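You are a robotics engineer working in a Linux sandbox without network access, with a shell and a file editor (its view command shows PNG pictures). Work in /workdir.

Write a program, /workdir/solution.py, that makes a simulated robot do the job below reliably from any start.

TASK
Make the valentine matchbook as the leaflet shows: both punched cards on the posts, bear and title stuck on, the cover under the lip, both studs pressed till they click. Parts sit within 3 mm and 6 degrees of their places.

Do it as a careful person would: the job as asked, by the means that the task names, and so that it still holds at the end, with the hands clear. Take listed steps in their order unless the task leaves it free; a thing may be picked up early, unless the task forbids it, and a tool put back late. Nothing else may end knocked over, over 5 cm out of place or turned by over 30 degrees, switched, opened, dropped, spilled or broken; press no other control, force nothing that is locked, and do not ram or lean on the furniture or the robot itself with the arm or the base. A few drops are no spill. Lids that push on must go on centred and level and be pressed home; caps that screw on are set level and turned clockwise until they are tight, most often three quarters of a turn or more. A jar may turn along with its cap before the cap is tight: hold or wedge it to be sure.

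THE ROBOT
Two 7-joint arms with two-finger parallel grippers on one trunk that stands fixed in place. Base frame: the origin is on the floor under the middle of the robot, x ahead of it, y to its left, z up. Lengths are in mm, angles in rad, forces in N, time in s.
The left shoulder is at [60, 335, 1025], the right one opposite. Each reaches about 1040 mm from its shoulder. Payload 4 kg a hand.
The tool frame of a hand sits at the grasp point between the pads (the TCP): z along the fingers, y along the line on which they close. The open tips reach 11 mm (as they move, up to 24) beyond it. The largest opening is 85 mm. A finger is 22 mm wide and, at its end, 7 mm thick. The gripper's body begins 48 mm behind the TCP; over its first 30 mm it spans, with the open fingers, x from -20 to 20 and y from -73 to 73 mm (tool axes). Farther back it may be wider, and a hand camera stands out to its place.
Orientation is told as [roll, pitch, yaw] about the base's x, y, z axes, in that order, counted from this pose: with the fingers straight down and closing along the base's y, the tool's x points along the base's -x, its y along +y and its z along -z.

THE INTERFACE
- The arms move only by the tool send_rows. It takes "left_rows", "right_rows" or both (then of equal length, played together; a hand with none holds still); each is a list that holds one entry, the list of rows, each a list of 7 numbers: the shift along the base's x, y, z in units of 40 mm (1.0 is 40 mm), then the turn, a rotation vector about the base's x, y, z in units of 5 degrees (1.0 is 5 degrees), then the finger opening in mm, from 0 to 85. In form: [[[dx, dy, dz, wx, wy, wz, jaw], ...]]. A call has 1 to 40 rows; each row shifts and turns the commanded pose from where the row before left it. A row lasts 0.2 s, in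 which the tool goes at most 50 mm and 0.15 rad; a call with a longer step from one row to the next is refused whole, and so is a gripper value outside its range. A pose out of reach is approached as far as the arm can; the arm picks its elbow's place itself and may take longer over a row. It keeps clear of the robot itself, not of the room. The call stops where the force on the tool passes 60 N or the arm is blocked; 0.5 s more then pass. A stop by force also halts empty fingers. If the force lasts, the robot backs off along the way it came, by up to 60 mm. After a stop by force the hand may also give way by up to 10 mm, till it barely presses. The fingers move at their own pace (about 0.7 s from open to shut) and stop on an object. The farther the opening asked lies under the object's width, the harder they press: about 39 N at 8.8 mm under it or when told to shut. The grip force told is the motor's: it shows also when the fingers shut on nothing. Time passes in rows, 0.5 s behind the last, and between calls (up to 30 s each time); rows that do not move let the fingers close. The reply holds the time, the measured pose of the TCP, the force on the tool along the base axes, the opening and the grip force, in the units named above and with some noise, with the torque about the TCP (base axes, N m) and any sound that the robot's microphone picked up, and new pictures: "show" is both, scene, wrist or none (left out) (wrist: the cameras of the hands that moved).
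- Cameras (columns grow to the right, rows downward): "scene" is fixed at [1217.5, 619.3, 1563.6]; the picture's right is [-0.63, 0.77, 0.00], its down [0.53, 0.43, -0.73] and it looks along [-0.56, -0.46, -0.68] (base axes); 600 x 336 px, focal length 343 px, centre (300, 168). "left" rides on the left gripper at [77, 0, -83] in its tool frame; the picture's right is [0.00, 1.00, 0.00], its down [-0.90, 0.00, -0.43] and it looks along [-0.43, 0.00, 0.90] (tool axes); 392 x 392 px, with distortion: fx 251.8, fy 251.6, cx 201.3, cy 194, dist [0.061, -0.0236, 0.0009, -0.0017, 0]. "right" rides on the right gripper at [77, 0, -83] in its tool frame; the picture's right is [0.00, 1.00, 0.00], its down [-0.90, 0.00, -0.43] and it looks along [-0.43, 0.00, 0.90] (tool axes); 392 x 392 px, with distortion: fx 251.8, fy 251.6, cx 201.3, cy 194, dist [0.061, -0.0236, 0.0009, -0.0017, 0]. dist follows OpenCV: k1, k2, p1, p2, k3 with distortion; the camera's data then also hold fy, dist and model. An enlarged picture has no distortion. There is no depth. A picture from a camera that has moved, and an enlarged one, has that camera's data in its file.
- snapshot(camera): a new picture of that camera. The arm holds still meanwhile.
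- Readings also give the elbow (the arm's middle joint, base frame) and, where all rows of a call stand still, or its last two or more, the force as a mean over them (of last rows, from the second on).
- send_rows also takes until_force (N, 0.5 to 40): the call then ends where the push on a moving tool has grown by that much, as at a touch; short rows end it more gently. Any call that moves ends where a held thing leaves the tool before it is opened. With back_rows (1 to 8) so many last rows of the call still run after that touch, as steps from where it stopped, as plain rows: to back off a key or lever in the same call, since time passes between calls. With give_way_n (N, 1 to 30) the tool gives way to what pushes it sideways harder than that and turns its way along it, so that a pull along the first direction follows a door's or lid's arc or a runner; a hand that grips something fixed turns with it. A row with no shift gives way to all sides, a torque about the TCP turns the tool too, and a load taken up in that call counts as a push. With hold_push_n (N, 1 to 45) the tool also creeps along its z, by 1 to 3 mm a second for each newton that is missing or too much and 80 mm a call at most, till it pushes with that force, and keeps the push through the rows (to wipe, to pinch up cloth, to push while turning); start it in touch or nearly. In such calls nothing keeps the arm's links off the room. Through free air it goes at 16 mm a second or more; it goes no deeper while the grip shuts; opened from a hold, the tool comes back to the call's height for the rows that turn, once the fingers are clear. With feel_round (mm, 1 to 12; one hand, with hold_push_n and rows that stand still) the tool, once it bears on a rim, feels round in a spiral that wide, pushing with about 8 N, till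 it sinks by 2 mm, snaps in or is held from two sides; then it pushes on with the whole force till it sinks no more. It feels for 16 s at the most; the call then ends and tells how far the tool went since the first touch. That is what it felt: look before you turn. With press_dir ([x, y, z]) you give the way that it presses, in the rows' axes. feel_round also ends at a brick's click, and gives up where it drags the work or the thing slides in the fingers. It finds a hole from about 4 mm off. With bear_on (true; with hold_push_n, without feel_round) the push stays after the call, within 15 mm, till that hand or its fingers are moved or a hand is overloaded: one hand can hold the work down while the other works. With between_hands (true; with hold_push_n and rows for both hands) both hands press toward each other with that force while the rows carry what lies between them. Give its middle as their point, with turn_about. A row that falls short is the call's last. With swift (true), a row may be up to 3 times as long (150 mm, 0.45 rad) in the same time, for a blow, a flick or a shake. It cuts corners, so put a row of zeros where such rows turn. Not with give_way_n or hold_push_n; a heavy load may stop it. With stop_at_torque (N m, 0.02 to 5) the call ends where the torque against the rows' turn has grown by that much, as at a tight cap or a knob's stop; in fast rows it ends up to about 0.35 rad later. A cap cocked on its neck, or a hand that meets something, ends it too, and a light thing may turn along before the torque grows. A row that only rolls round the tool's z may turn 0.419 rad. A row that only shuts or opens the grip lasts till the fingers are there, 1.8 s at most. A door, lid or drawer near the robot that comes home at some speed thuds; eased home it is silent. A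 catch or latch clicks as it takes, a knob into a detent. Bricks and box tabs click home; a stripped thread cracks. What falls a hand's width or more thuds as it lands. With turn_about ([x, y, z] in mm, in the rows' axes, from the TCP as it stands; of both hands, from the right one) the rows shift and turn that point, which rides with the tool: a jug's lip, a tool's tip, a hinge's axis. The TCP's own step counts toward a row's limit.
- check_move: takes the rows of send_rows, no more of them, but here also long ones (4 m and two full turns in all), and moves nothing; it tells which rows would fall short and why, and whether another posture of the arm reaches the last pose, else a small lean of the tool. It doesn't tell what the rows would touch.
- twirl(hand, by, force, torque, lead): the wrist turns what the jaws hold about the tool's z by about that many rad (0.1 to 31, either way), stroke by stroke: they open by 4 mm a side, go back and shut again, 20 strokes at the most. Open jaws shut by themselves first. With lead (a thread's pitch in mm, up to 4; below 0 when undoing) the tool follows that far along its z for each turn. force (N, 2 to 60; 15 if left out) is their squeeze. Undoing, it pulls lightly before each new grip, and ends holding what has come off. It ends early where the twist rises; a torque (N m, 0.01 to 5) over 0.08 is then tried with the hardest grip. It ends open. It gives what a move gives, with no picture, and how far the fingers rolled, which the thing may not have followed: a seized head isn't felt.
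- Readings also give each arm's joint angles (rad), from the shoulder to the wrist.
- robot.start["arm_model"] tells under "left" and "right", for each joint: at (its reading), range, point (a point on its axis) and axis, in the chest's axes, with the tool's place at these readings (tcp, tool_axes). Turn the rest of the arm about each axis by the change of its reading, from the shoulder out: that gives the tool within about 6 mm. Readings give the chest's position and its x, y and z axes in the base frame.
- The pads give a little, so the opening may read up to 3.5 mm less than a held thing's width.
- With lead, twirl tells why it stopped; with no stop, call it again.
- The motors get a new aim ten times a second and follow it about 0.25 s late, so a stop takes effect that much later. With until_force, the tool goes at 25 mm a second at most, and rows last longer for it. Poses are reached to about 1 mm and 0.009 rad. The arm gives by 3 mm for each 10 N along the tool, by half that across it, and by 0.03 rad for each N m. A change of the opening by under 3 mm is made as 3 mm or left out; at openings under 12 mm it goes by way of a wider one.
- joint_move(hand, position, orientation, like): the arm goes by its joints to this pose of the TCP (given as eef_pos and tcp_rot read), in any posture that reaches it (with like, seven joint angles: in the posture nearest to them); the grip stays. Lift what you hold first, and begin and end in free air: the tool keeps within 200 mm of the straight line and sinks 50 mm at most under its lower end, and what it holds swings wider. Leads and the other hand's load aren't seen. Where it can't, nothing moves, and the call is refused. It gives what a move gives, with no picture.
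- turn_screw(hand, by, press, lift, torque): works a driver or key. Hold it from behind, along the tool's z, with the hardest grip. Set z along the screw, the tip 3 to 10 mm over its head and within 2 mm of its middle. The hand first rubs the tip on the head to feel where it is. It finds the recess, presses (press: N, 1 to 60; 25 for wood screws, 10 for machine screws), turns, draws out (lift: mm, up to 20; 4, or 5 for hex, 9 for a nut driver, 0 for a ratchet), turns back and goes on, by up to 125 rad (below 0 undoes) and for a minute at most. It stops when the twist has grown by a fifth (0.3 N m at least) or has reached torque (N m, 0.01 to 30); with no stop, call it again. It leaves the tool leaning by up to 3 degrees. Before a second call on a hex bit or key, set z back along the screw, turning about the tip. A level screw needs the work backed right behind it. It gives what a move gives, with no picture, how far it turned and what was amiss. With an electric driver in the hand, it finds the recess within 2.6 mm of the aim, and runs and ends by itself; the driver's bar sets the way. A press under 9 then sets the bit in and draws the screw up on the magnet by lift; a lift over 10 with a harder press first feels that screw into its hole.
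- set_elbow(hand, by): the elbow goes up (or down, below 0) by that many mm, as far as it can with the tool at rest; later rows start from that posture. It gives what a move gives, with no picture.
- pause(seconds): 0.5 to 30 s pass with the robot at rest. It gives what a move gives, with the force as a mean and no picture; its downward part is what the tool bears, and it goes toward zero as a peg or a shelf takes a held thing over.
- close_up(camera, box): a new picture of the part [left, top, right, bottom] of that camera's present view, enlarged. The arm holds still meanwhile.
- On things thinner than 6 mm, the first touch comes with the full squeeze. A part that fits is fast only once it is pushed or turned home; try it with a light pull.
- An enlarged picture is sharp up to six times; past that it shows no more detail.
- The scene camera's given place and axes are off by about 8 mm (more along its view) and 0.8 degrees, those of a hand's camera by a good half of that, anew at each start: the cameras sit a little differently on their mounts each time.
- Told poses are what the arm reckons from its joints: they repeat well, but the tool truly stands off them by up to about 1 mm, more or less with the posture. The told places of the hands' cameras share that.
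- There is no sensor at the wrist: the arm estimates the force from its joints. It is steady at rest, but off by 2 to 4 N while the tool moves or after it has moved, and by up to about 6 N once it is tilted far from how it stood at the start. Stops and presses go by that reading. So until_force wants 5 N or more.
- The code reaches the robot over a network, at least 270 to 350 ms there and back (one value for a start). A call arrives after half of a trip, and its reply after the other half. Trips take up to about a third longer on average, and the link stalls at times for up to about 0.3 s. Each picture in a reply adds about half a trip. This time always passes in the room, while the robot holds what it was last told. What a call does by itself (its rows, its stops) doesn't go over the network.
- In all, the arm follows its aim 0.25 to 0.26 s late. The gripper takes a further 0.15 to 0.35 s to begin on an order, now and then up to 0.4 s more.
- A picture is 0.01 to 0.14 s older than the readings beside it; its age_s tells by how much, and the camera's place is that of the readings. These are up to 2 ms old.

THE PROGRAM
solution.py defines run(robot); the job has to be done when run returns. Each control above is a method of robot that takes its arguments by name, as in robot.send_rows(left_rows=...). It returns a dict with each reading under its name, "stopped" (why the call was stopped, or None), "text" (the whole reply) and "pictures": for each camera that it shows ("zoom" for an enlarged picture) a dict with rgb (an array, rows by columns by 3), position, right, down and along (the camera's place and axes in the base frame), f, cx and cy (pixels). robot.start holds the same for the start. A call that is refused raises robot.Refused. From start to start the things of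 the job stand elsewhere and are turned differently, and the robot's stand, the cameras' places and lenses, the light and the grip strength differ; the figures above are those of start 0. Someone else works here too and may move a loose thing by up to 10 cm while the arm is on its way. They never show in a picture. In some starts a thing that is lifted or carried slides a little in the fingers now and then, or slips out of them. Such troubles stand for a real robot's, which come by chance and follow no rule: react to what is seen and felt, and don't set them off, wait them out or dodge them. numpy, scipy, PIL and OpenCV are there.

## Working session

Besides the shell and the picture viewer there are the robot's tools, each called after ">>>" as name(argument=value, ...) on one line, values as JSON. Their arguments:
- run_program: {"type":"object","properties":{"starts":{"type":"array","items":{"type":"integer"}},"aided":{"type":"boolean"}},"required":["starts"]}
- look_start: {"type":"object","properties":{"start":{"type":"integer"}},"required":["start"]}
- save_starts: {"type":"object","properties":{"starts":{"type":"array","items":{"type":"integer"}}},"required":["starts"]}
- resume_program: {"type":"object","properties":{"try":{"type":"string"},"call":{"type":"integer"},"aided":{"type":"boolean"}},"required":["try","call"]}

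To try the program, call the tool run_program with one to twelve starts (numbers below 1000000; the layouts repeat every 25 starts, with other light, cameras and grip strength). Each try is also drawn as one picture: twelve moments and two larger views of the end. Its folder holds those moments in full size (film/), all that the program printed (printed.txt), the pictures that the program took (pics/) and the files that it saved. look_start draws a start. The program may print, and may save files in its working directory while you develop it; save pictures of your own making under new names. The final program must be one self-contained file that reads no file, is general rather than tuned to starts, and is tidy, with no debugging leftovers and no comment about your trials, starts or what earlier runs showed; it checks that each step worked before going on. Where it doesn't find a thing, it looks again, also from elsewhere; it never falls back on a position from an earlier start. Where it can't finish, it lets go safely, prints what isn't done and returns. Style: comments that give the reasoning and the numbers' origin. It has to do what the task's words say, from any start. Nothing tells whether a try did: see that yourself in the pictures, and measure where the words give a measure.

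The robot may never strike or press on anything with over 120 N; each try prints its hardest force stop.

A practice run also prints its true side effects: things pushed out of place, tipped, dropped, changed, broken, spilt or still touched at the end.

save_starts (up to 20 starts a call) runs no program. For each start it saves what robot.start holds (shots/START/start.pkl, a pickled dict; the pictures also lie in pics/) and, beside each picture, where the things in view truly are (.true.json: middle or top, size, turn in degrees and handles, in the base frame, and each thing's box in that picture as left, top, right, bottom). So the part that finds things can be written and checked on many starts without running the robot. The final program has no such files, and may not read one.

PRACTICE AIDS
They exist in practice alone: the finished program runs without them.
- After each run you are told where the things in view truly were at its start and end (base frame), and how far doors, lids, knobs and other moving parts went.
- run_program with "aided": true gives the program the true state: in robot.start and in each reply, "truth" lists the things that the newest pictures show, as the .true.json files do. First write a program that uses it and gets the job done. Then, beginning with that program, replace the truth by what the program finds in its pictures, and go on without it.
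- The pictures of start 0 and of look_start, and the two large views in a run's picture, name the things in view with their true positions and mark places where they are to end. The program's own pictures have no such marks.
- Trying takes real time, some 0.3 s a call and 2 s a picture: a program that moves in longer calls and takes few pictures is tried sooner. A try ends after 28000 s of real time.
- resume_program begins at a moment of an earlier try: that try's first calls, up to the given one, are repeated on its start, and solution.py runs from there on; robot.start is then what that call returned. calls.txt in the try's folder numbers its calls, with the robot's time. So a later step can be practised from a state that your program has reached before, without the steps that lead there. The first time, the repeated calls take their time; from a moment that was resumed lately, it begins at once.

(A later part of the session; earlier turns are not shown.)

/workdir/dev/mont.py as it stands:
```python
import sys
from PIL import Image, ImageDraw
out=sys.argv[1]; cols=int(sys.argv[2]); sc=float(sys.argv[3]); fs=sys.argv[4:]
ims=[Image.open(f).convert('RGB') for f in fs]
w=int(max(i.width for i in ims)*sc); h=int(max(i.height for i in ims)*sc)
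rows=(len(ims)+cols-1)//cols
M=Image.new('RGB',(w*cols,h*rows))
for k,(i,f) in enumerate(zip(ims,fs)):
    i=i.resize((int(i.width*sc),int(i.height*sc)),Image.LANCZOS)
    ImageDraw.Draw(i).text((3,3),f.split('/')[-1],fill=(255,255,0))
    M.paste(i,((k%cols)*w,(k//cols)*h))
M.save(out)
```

View /tmp/a.png

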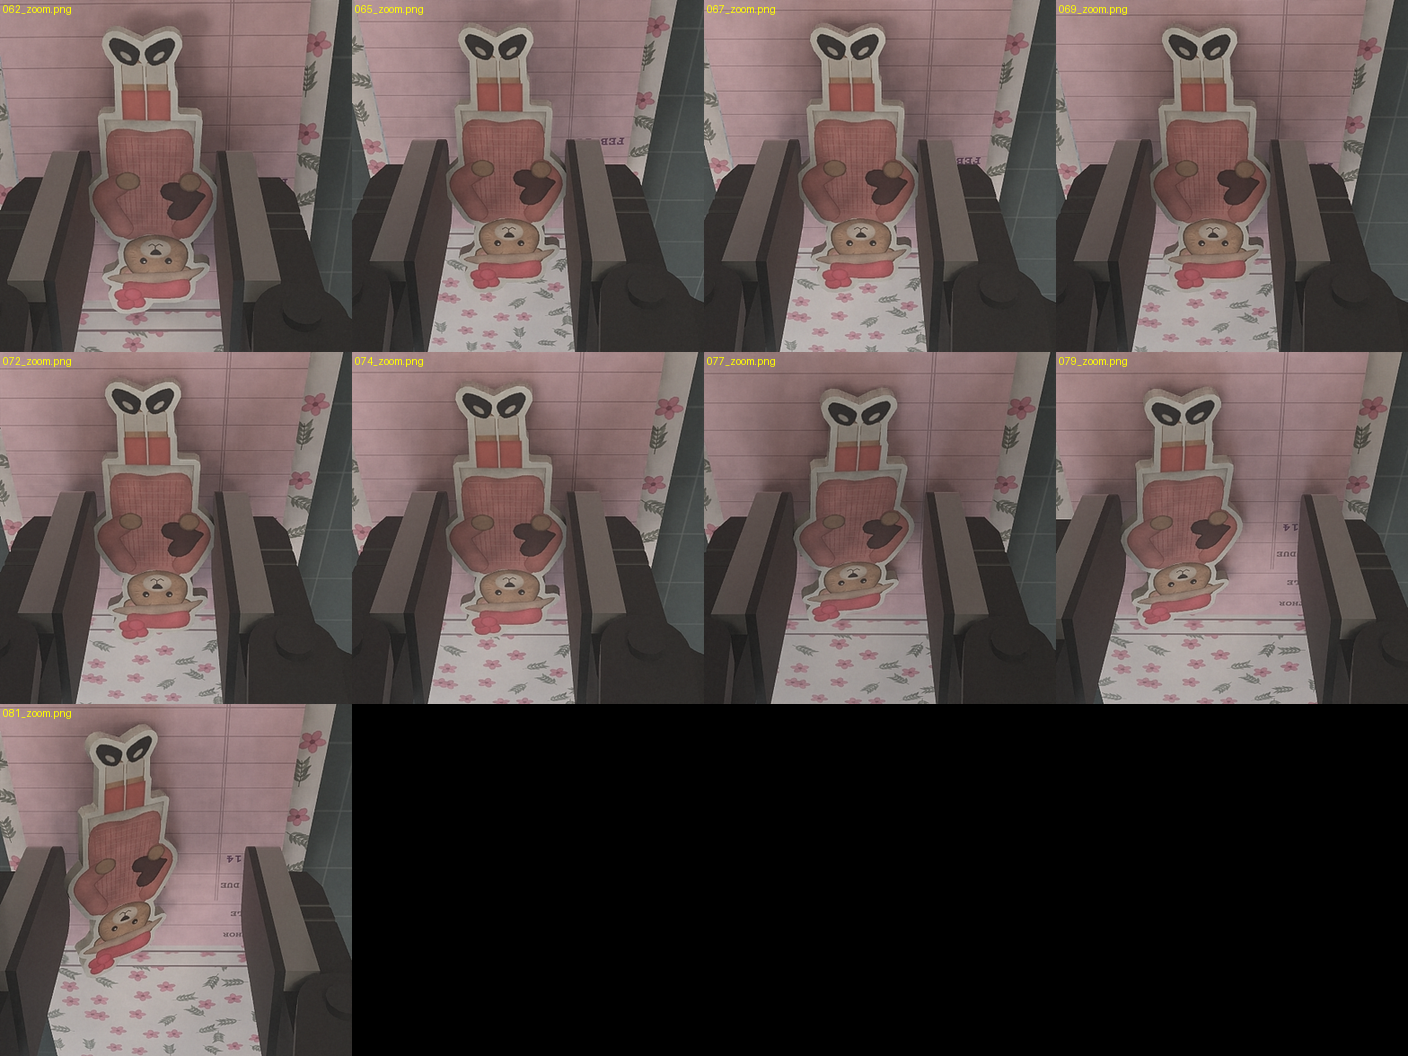

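```bash
cd /workdir && ls . dev runs && cat dev/base.py && cat dev/last.sh && cat dev/e1.py
```

```text
.:
dev
pics
runs
shots
solution.py
start0

dev:
base.py
e1.py
last.sh
leaf34.png
mont.py
stitch.py
util.py

runs:
002_start0
003_start0
004_start0
005_start0
006_start0
007_start0
008_start0
009_start0
010_start0
011_start0
012_start0
013_start0
import numpy as np, cv2
from scipy.spatial.transform import Rotation as Rot
R0=np.diag([-1.,1,-1])
def rpy2R(r): return Rot.from_euler('xyz',r).as_matrix()@R0
def ori(roll=0,pitch=0,yaw=0): return rpy2R(np.radians([roll,pitch,yaw]))
def rv(*a): return Rot.from_rotvec(np.radians(a)).as_matrix()
def tip(w): return 11+np.sqrt(57.5**2-(37-(85.4-w)/2)**2)-44
class Bot:
    def __init__(s,robot):
        s.r=robot; s.last=robot.start
        s.jaw={h:min(85.,robot.start[h+'_grip_width']) for h in('left','right')}
        s.cp={h:s.pos(h) for h in s.jaw}; s.cR={h:s.rot(h) for h in s.jaw}
    def pos(s,h): return np.array(s.last[h+'_eef_pos'],float)
    def rot(s,h): return rpy2R(s.last[h+'_tcp_rot'])
    def rows(s,h,p,R=None,jaw=None,step=40,astep=0.13,n=None,w=None):
        R=s.cR[h] if R is None else R
        if jaw is not None: s.jaw[h]=jaw
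        d=np.asarray(p,float)-s.cp[h]
        if w is None: w=Rot.from_matrix(R@s.cR[h].T).as_rotvec()
        else: R=Rot.from_rotvec(w).as_matrix()@s.cR[h]
        n=n or max(1,int(np.ceil(max(np.linalg.norm(d)/step,np.linalg.norm(w)/astep))))
        s.cp[h]=np.asarray(p,float); s.cR[h]=R
        return [[*(d/n/40),*(np.degrees(w)/n/5),s.jaw[h]] for _ in range(n)]
    def still(s,h,n): return [[0,0,0,0,0,0,s.jaw[h]]]*n
    def send(s,h,rows,**k):
        for i in range(0,len(rows),40):
            s.last=s.r.send_rows(**{h+'_rows':[[[float(v) for v in r] for r in rows[i:i+40]]]},**k)
            if s.last['stopped']:
                print('STOP',s.last['stopped']); s.cp[h]=s.pos(h); s.cR[h]=s.rot(h); break
        return s.last
    def go(s,h,p,R=None,jaw=None,step=40,astep=0.13,n=None,w=None,wait=2,**k):
        return s.send(h,s.rows(h,p,R,jaw,step,astep,n,w)+s.still(h,0 if 'until_force' in k else wait),**k)
    def cam_at(s,h,target,R,dist,**k):
        along=R@np.array([-0.431,0,0.9023]); c=np.asarray(target,float)-dist*along
        return s.go(h,c-R@np.array([77,0,-83.]),R,**k)
    def rep(s,h,tag=''):
        L=s.last
        print(tag,h,'t',L['time_s'],'p',L[h+'_eef_pos'],'err',np.round(s.pos(h)-s.cp[h],1),np.round(np.degrees(Rot.from_matrix(s.rot(h)@s.cR[h].T).as_rotvec()),1),'F',L[h+'_ft_force'],'w',L[h+'_grip_width'],'gf',L[h+'_grasp_force'],[l for l in L['text'].split('\n') if 'sound' in l or 'hear' in l or 'click' in l or 'short' in l])
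def project(p,X):
    d=np.asarray(X,float)-p['position']; z=d@p['along']; x=d@p['right']/z; y=d@p['down']/z
    if 'dist' in p and p['dist'] is not None:
        k1,k2,p1,p2,k3=p['dist']; r2=x*x+y*y; g=1+k1*r2+k2*r2*r2+k3*r2**3
        x,y=x*g+2*p1*x*y+p2*(r2+2*x*x), y*g+p1*(r2+2*y*y)+2*p2*x*y
    return np.stack([p['cx']+p['f']*x,p['cy']+p.get('fy',p['f'])*y],-1)
def zoom(b,h,X,half):
    R=b.rot(h); p=dict(f=251.8,cx=201.3,cy=194.)
    p.update(position=b.pos(h)+R@[77,0,-83],right=R@[0,1,0],down=R@[-.9023,0,-.431],along=R@[-.431,0,.9023])
    u=np.clip(project(p,X),half,391-half)
    r=b.r.close_up(camera=h,box=[int(u[0]-half),int(u[1]-half),int(u[0]+half),int(u[1]+half)]); b.lastpic=r
    return r['pictures']['zoom']
def truth(b,*names,r=None):
    out=[]
    for t in (r or b.last).get('truth',[]):
        if any(n in t['name'] for n in names):
            nm=t['name'].replace('matchbook ','').replace('padded ','').replace('punched ','')
            out.append(f"{nm}:{t['now']}" if 'now' in t else f"{nm}:{[int(v) for v in t['centre']]} y{t['yaw']} t{t['tilt']} {t['foot_top_z']}")
    print('     T',' | '.join(sorted(out)))
def peek(b,*names):
    r=b.r.snapshot(camera='scene'); truth(b,*names,r=r)
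import builtins
def print(*a,**k):
    with open('log.txt','a') as f: builtins.print(*a,file=f,**k)
def fine(b,h,p,R,tol=0.25,tries=4,log=False):
    p=np.asarray(p,float)
    for i in range(tries):
        e=p-b.pos(h); w=Rot.from_matrix(R@b.rot(h).T).as_rotvec()
        if log: print('    fine',np.round(e,2),np.round(np.degrees(w),2))
        if np.linalg.norm(e)<tol and np.linalg.norm(w)<0.004: break
        b.go(h,b.cp[h]+e,Rot.from_rotvec(w).as_matrix()@b.cR[h],n=1,wait=1)
#!/bin/bash
# montage of the newest run's pictures
D=$(ls -d /workdir/runs/* | sort | tail -1); echo $D; cat $D/log.txt 2>/dev/null | cut -c1-260
F=($(ls $D/pics/*.png | grep -v '/000_' | grep -v scene))
python3 /workdir/dev/mont.py /tmp/a.png ${1:-5} ${2:-0.8} ${F[@]:${3:-0}:${4:-20}}
def run(robot):
    b=Bot(robot); h='left'; b.jaw[h]=22
    def z(tag): b.rep(h,tag); zoom(b,h,b.pos(h)+b.rot(h)@[3,0,20],80); truth(b,'bear','pink p',r=b.lastpic)
    R=rv(-12,0,0)@ori(0,0,-90)
    def at(zz): return np.array([640,-41.5,zz])-R@[0,0,24]
    b.go(h,at(784),R); z('tilt')
    for zz in (778,776,774.5):
        b.go(h,at(zz),R,step=1); z(str(zz))
    b.go(h,at(770),R,step=1,until_force=5); z('touch')
    b.go(h,b.cp[h],jaw=28,n=3); z('28')
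    b.go(h,b.cp[h],jaw=38,n=3); z('38')
    b.go(h,b.cp[h]+[0,0,10]); z('up10')
```

View /workdir/start0/pics/000_scene.png

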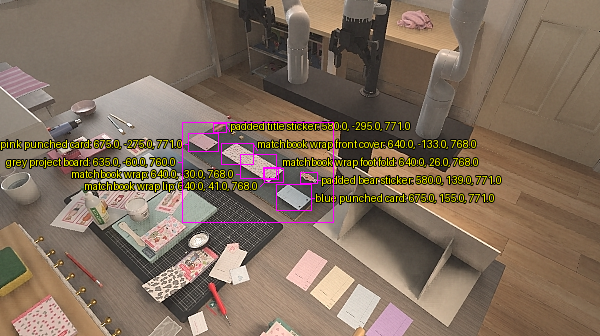

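```bash
cd /workdir && dev/last.sh 4 1 0 12; ls runs/013_start0 runs/011_start0; cat runs/011_start0/calls.txt | head -70; ls pics | head
```

```text
/workdir/runs/013_start0
tilt left t 91.3 p [640.8, -36.1, 808.3] err [0.8 0.4 0.8] [-0.1  0.1  0.2] F [-0.2, 0.3, -1.7] w 25.5 gf 17.4 []
     T bear sticker:[641, -37, 787] y-179.0 t12 [779.0, 796.0] | pink card:[640, -28, 771] y-180.0 t0 [770.0, 771.0]
778 left t 94.2 p [640.8, -36.1, 801.6] err [0.8 0.4 0.1] [-0.1  0.1  0.2] F [-1.4, 0.9, -1.1] w 25.5 gf 17.0 []
     T bear sticker:[641, -37, 781] y-179.0 t12 [773.0, 789.0] | pink card:[640, -28, 771] y-180.0 t0 [770.0, 771.0]
776 left t 96.3 p [641.1, -36.3, 799.5] err [1.1 0.2 0. ] [-0.1  0.1  0.2] F [-1.4, 0.9, -1.8] w 25.5 gf 17.5 []
     T bear sticker:[641, -37, 779] y-179.0 t12 [771.0, 787.0] | pink card:[640, -28, 771] y-180.0 t0 [770.0, 771.0]
774.5 left t 98.4 p [640.4, -36.2, 798.6] err [0.4 0.3 0.6] [0.  0.1 0.2] F [-1.1, -0.2, 1.6] w 25.5 gf 16.6 []
     T bear sticker:[640, -37, 778] y-179.0 t11 [771.0, 785.0] | pink card:[639, -28, 771] y-180.0 t0 [770.0, 771.0]
touch left t 100.7 p [640.4, -36.5, 796.9] err [0.4 0.  3.4] [0.  0.  0.2] F [-1.6, 0.4, 4.9] w 25.5 gf 17.1 []
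     T bear sticker:[640, -37, 777] y-179.0 t8 [771.0, 782.0] | pink card:[639, -28, 771] y-180.0 t0 [770.0, 771.0]
28 left t 103.4 p [640.3, -36.4, 796.9] err [0.3 0.1 3.4] [-0.1  0.1  0.2] F [-1.9, 0.7, 0.0] w 27.6 gf 0.0 []
     T bear sticker:[639, -39, 775] y175.0 t11 [770.0, 779.0] | pink card:[639, -28, 771] y-180.0 t0 [770.0, 771.0]
38 left t 106.1 p [640.4, -36.4, 797.0] err [0.4 0.1 3.5] [-0.1  0.1  0.2] F [-1.9, 0.5, -0.1] w 37.7 gf 0.0 []
     T bear sticker:[634, -38, 775] y175.0 t13 [769.0, 781.0] | pink card:[639, -28, 771] y-180.0 t0 [770.0, 771.0]
up10 left t 108.0 p [639.8, -36.3, 803.7] err [-0.2  0.2  0.2] [-0.1  0.1  0.2] F [-0.5, 0.0, -0.7] w 37.7 gf 0.0 []
     T bear sticker:[633, -38, 778] y173.0 t29 [768.0, 788.0] | pink card:[639, -28, 771] y-180.0 t0 [770.0, 771.0]
runs/011_start0:
calls.txt
film
film.png
log.txt
pics
printed.txt
solution.py

runs/013_start0:
calls.txt
film
film.png
log.txt
pics
printed.txt
solution.py
1 8.5 s send_rows
2 10.3 s send_rows
3 12.2 s send_rows
4 13.4 s send_rows
5 14.6 s send_rows
6 15.8 s send_rows
7 18.4 s send_rows
8 20.2 s send_rows
9 23.1 s send_rows
10 24.9 s send_rows
11 26.1 s send_rows
12 27.3 s send_rows
13 28.5 s send_rows
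14 29.8 s send_rows
15 31.6 s send_rows
16 33.9 s send_rows
17 35.6 s send_rows
18 38.4 s send_rows
19 42.2 s send_rows
20 44.0 s send_rows
21 45.8 s send_rows
22 47.0 s send_rows
23 48.3 s send_rows
24 49.5 s send_rows
25 51.8 s send_rows
26 53.6 s send_rows
27 56.8 s send_rows
28 58.6 s send_rows
29 59.9 s send_rows
30 61.1 s send_rows
31 62.4 s send_rows
32 63.6 s send_rows
33 65.4 s send_rows
34 67.8 s send_rows
35 69.4 s send_rows
36 72.2 s send_rows
37 74.0 s send_rows
38 76.0 s send_rows
39 77.2 s send_rows
40 78.5 s send_rows
41 80.9 s send_rows
42 81.2 s close_up
43 83.1 s send_rows
44 86.0 s send_rows
45 88.0 s send_rows
46 89.2 s send_rows
47 89.5 s close_up
48 92.5 s send_rows
49 94.7 s send_rows
50 96.2 s send_rows
51 99.2 s send_rows
52 101.0 s send_rows
53 103.2 s send_rows
54 112.1 s send_rows
55 115.9 s send_rows
```

View /tmp/a.png

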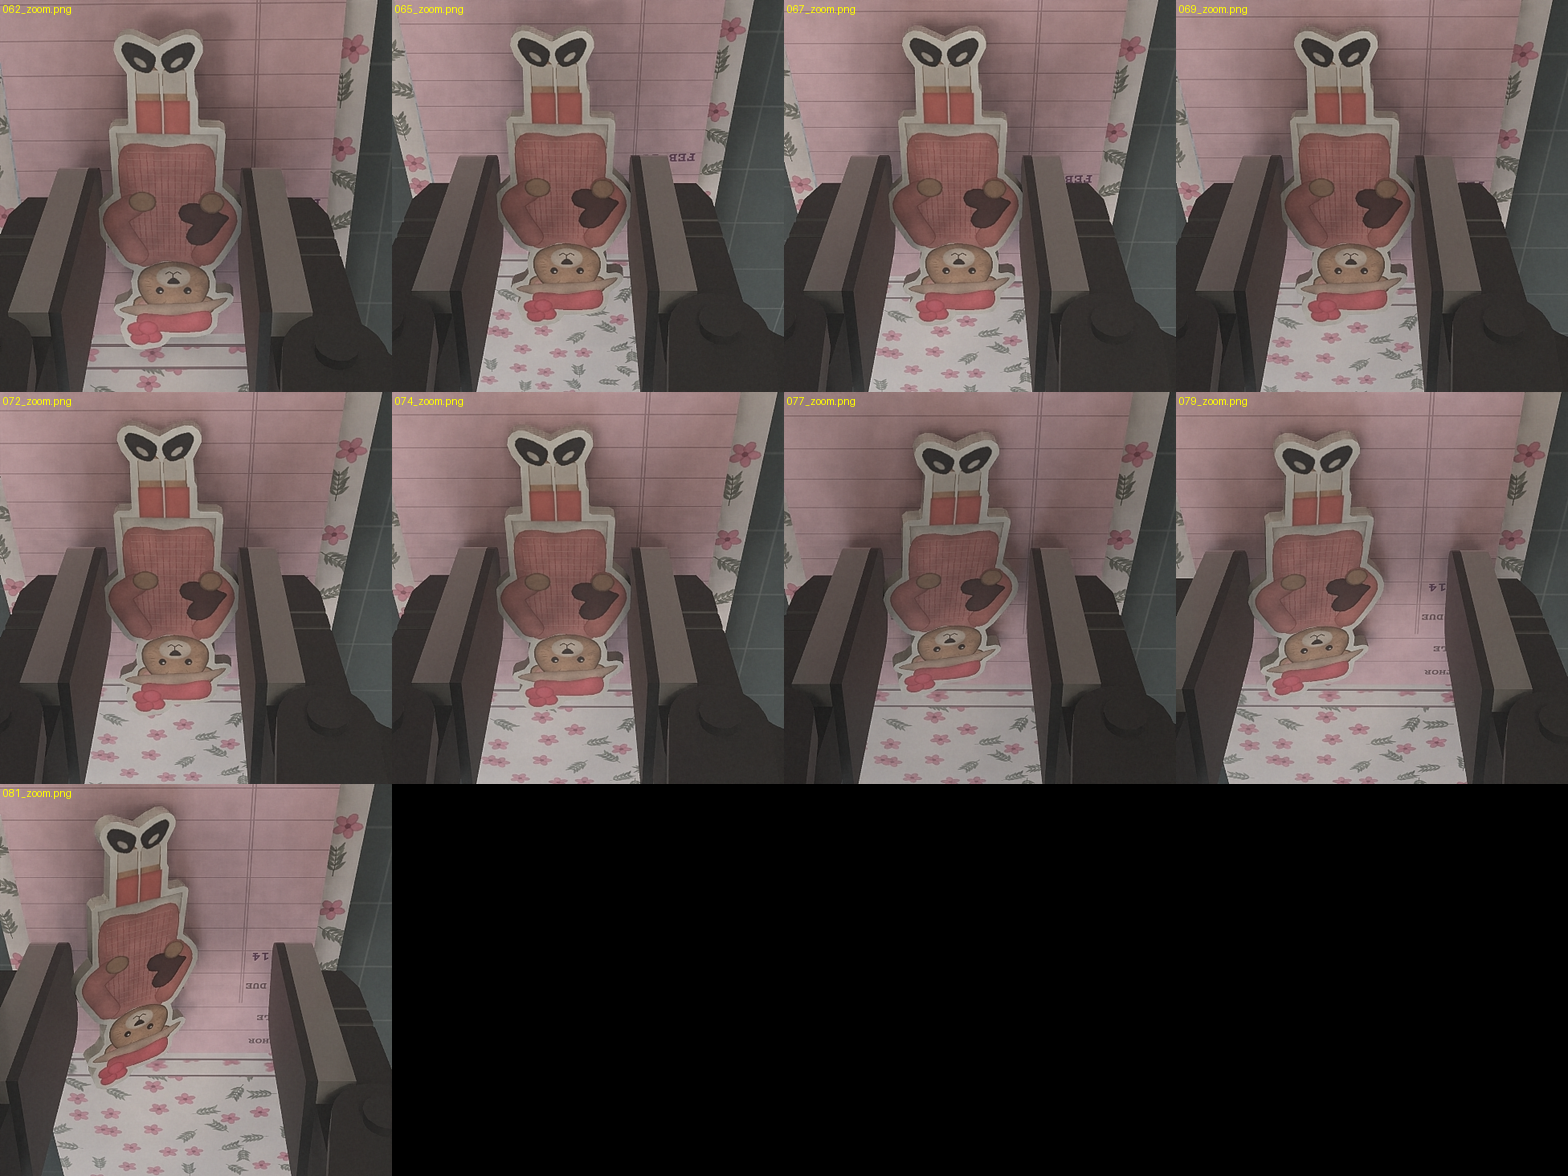

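View /workdir/dev/leaf34.png

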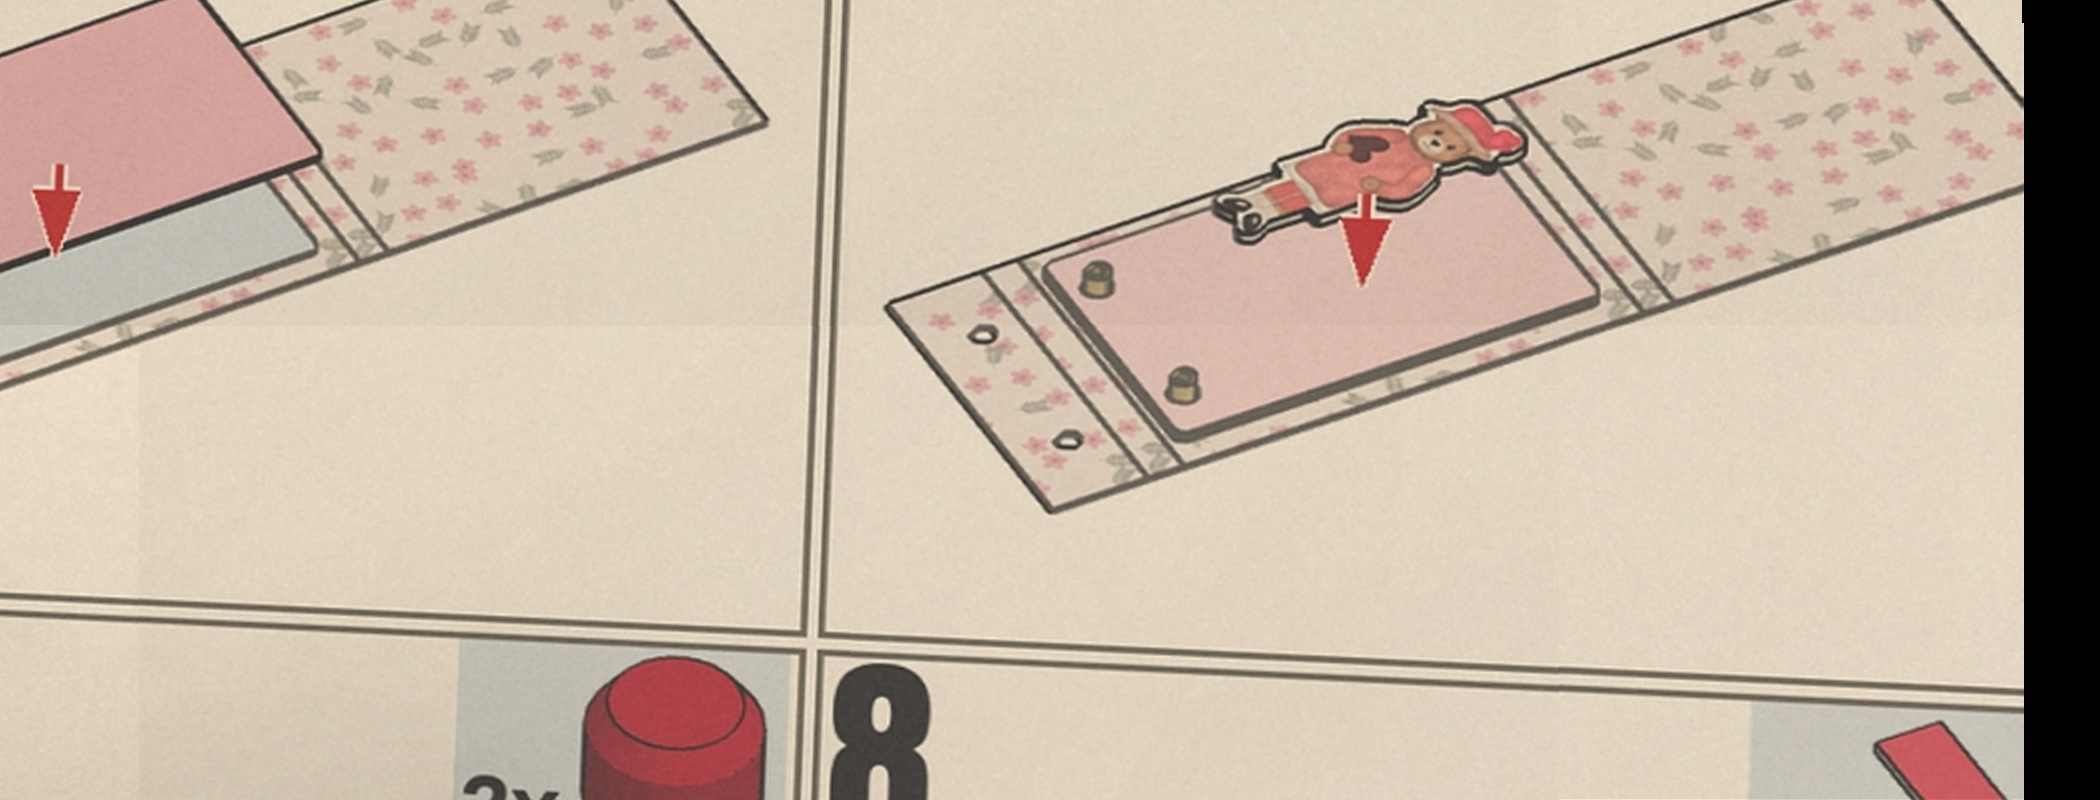

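```bash
cd /workdir && tail -40 runs/011_start0/solution.py; cat runs/011_start0/log.txt | cut -c1-250 | tail -30; cat runs/012_start0/log.txt | cut -c1-250 | tail -40
```

```text
    r=b.r.snapshot(camera='scene'); truth(b,*names,r=r)
import builtins
def print(*a,**k):
    with open('log.txt','a') as f: builtins.print(*a,file=f,**k)
def fine(b,h,p,R,tol=0.25,tries=4,log=False):
    p=np.asarray(p,float)
    for i in range(tries):
        e=p-b.pos(h); w=Rot.from_matrix(R@b.rot(h).T).as_rotvec()
        if log: print('    fine',np.round(e,2),np.round(np.degrees(w),2))
        if np.linalg.norm(e)<tol and np.linalg.norm(w)<0.004: break
        b.go(h,b.cp[h]+e,Rot.from_rotvec(w).as_matrix()@b.cR[h],n=1,wait=1)
def card(b,h,x,y,yaw,nm,zd):
    R=ori(0,0,-90+yaw)
    b.go(h,[x,y,815],R,jaw=66); P=[x,y,770.6+tip(58)-3.8]
    b.go(h,P,R,step=10); fine(b,h,P,R,tries=3)
    b.go(h,b.cp[h],jaw=55,n=4); b.rep(h)
    b.go(h,[x,y,815],R,step=10)
    R=ori(0,0,-90); b.go(h,[640,-28,815],R,step=25); P=[640,-28,795]; b.go(h,P,R,step=8); fine(b,h,P,R)
    b.go(h,b.cp[h]-[0,0,zd],step=2,show='wrist'); b.rep(h); truth(b,nm)
    b.go(h,b.cp[h],jaw=64,n=3); b.go(h,b.cp[h]+[0,0,60],show='wrist'); truth(b,nm,'wrap')
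def run(robot):
    b=Bot(robot); h='left'
    b.go(h,[600,130,900],w=np.radians([0,0,270]))
    card(b,h,675,155,-2,'blue p',6)
    b.go(h,[560,200,900])
    b.go('right',[640,-275,900],ori(0,0,-90))
    card(b,'right',675,-275,2,'pink p',6)
    b.go('right',[560,-275,900])
    R=ori(0,0,-90)
    b.go(h,[580,138.5,830],R,jaw=40)
    P=[580,135,767.7+tip(26)]; b.go(h,P,R,step=10); fine(b,h,P,R,tries=2); b.rep(h)
    b.go(h,b.cp[h],jaw=22,n=4); b.rep(h); zoom(b,h,[580,138.5,772],75); truth(b,'bear',r=b.lastpic)
    b.go(h,b.cp[h]+[0,0,30],step=10); b.go(h,[640,-41.5,825],R,step=25)
    P=[640,-41.5,800]; b.go(h,P,R,step=8); fine(b,h,P,R,tries=2); zoom(b,h,[640,-38,776],75); truth(b,'bear',r=b.lastpic)
    b.go(h,b.cp[h]-[0,0,9],step=1,until_force=5); b.rep(h)
    b.go(h,b.cp[h],jaw=34,n=3);  b.go(h,b.cp[h]+[0,0,15],show='wrist'); truth(b,'bear','punched')
    b.go(h,b.cp[h],jaw=0,n=4); b.go(h,b.cp[h]-[0,0,20],step=2,until_force=10); b.rep(h); print(b.last['text'][-200:])
    b.go(h,b.cp[h]+[0,0,50],step=10,jaw=0,show='wrist'); truth(b,'bear','punched')
    b.go(h,[600,130,900],w=np.radians([0,0,-270]))
    b.go('right',[600,-230,900],ori(),jaw=85)
 left t 18.4 p [675.5, 154.9, 786.8] err [-1.3  0.  -0.8] [-0.  -0.1 -0. ] F [1.2, -0.1, -0.2] w 58.0 gf 17.4 []
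 left t 31.6 p [639.9, -28.5, 789.5] err [-1.7 -0.3 -0.8] [-0.2 -0.1  0.1] F [-0.4, -1.2, 0.7] w 58.0 gf 17.4 []
     T blue card:[640, -29, 774] y-180.0 t1 [772.0, 775.0]
     T blue card:[640, -29, 770] y180.0 t0 [769.0, 770.0] | wrap foot fold:0.0 | wrap front cover:-0.0 | wrap lip:0.0 | wrap spine:0.0 | wrap:[640, -30, 768] y180.0 t0 [768.0, 769.0]
 right t 51.8 p [674.7, -274.7, 786.2] err [ 0.3 -0.4  0. ] [-0.2  0.1 -0. ] F [1.9, 1.1, 2.1] w 58.0 gf 18.0 []
 right t 65.4 p [640.3, -27.8, 789.3] err [ 0.3 -0.5  0.2] [ 0.1  0.2 -0.2] F [1.3, -1.1, 6.4] w 58.0 gf 17.6 []
     T pink card:[641, -28, 774] y-180.0 t1 [773.0, 775.0]
     T pink card:[640, -28, 771] y-180.0 t0 [770.0, 771.0] | wrap foot fold:0.0 | wrap front cover:-0.0 | wrap lip:0.0 | wrap spine:0.0 | wrap:[640, -30, 768] y-180.0 t0 [768.0, 769.0]
 left t 78.5 p [579.9, 134.9, 791.8] err [-1.8 -0.3 -0.6] [-0.2  0.   0.2] F [2.2, 0.8, -0.1] w 40.0 gf 0.0 []
 left t 80.9 p [579.9, 135.0, 791.6] err [-1.8 -0.2 -0.8] [-0.1 -0.   0.2] F [2.2, 0.8, 0.0] w 25.5 gf 17.3 []
     T bear sticker:[580, 139, 771] y-180.0 t1 [770.0, 773.0]
     T bear sticker:[640, -38, 780] y-180.0 t1 [779.0, 781.0]
STOP stopped in row 9 (left hand): the force on the tool changed by as much as was asked; the commanded pose now lies on the row's line, as far along as the tool got
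 left t 92.5 p [640.4, -41.7, 795.3] err [0. 0. 0.] [0. 0. 0.] F [-0.9, 0.3, -0.7] w 25.5 gf 16.6 []
     T bear sticker:[633, -39, 781] y170.0 t44 [767.0, 794.0] | blue card:[640, -29, 770] y180.0 t0 [769.0, 770.0] | pink card:[641, -29, 771] y-180.0 t0 [770.0, 771.0]
STOP stopped in row 6 (left hand): the held thing left the tool; the commanded pose is now the measured one
 left t 101.0 p [640.2, -41.0, 798.7] err [0. 0. 0.] [0. 0. 0.] F [-0.3, 0.0, 0.0] w 0.0 gf 31.8 []
est position: [-0.1, 0.0, 1024.8]
chest axes: [[1.0, 0.0, 0.0], [0.0, 1.0, 0.0], [0.0, 0.0, 1.0]]
stopped in row 6 (left hand): the held thing left the tool; the commanded pose is now the measured one
     T bear sticker:[726, -39, 759] y164.0 t0 [758.0, 760.0] | blue card:[643, -29, 770] y-180.0 t0 [769.0, 770.0] | pink card:[643, -29, 771] y-180.0 t0 [770.0, 771.0]
start left t 92.5 p [640.3, -41.5, 795.2] err [0. 0. 0.] [0. 0. 0.] F [-0.9, 0.3, -0.7] w 25.5 gf 17.4 []
     T bear sticker:[640, -38, 775] y-180.0 t1 [774.0, 776.0]
28 left t 94.8 p [640.4, -41.6, 795.2] err [ 0.1 -0.1  0. ] [0. 0. 0.] F [-0.7, 0.1, -1.4] w 27.6 gf 0.0 []
     T bear sticker:[640, -39, 774] y174.0 t6 [771.0, 777.0]
34 left t 97.5 p [640.5, -41.6, 795.2] err [ 0.2 -0.1  0. ] [-0.1 -0.   0.3] F [-1.4, 0.2, -2.1] w 33.5 gf 0.1 []
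     T bear sticker:[637, -40, 774] y174.0 t8 [770.0, 778.0]
wait left t 101.9 p [640.5, -41.6, 795.2] err [ 0.2 -0.1  0. ] [-0.1 -0.   0.3] F [-1.4, 0.1, -2.1] w 33.5 gf 0.1 []
     T bear sticker:[637, -40, 774] y174.0 t8 [770.0, 778.0]
44 left t 104.5 p [640.0, -41.0, 794.9] err [-0.3  0.5 -0.3] [-0.1 -0.   0.3] F [-0.9, -1.3, -2.4] w 44.5 gf 0.1 []
     T bear sticker:[631, -39, 774] y174.0 t10 [770.0, 779.0]
up4 left t 106.4 p [640.0, -41.1, 799.3] err [-0.3  0.4  0.1] [-0.1 -0.   0.3] F [0.1, -1.9, -2.1] w 44.5 gf 0.0 []
     T bear sticker:[630, -39, 776] y174.0 t20 [769.0, 784.0]
up10 left t 108.4 p [640.6, -40.9, 805.2] err [0.3 0.6 0. ] [0.  0.  0.3] F [-1.1, -2.3, -0.2] w 44.5 gf 0.0 []
     T bear sticker:[630, -39, 779] y172.0 t35 [767.0, 791.0]
wait left t 114.7 p [640.6, -41.0, 805.3] err [0.3 0.5 0.1] [-0.1 -0.   0.3] F [-1.1, -2.3, -0.3] w 44.5 gf 0.1 []
     T bear sticker:[630, -39, 779] y171.0 t35 [767.0, 791.0]
```

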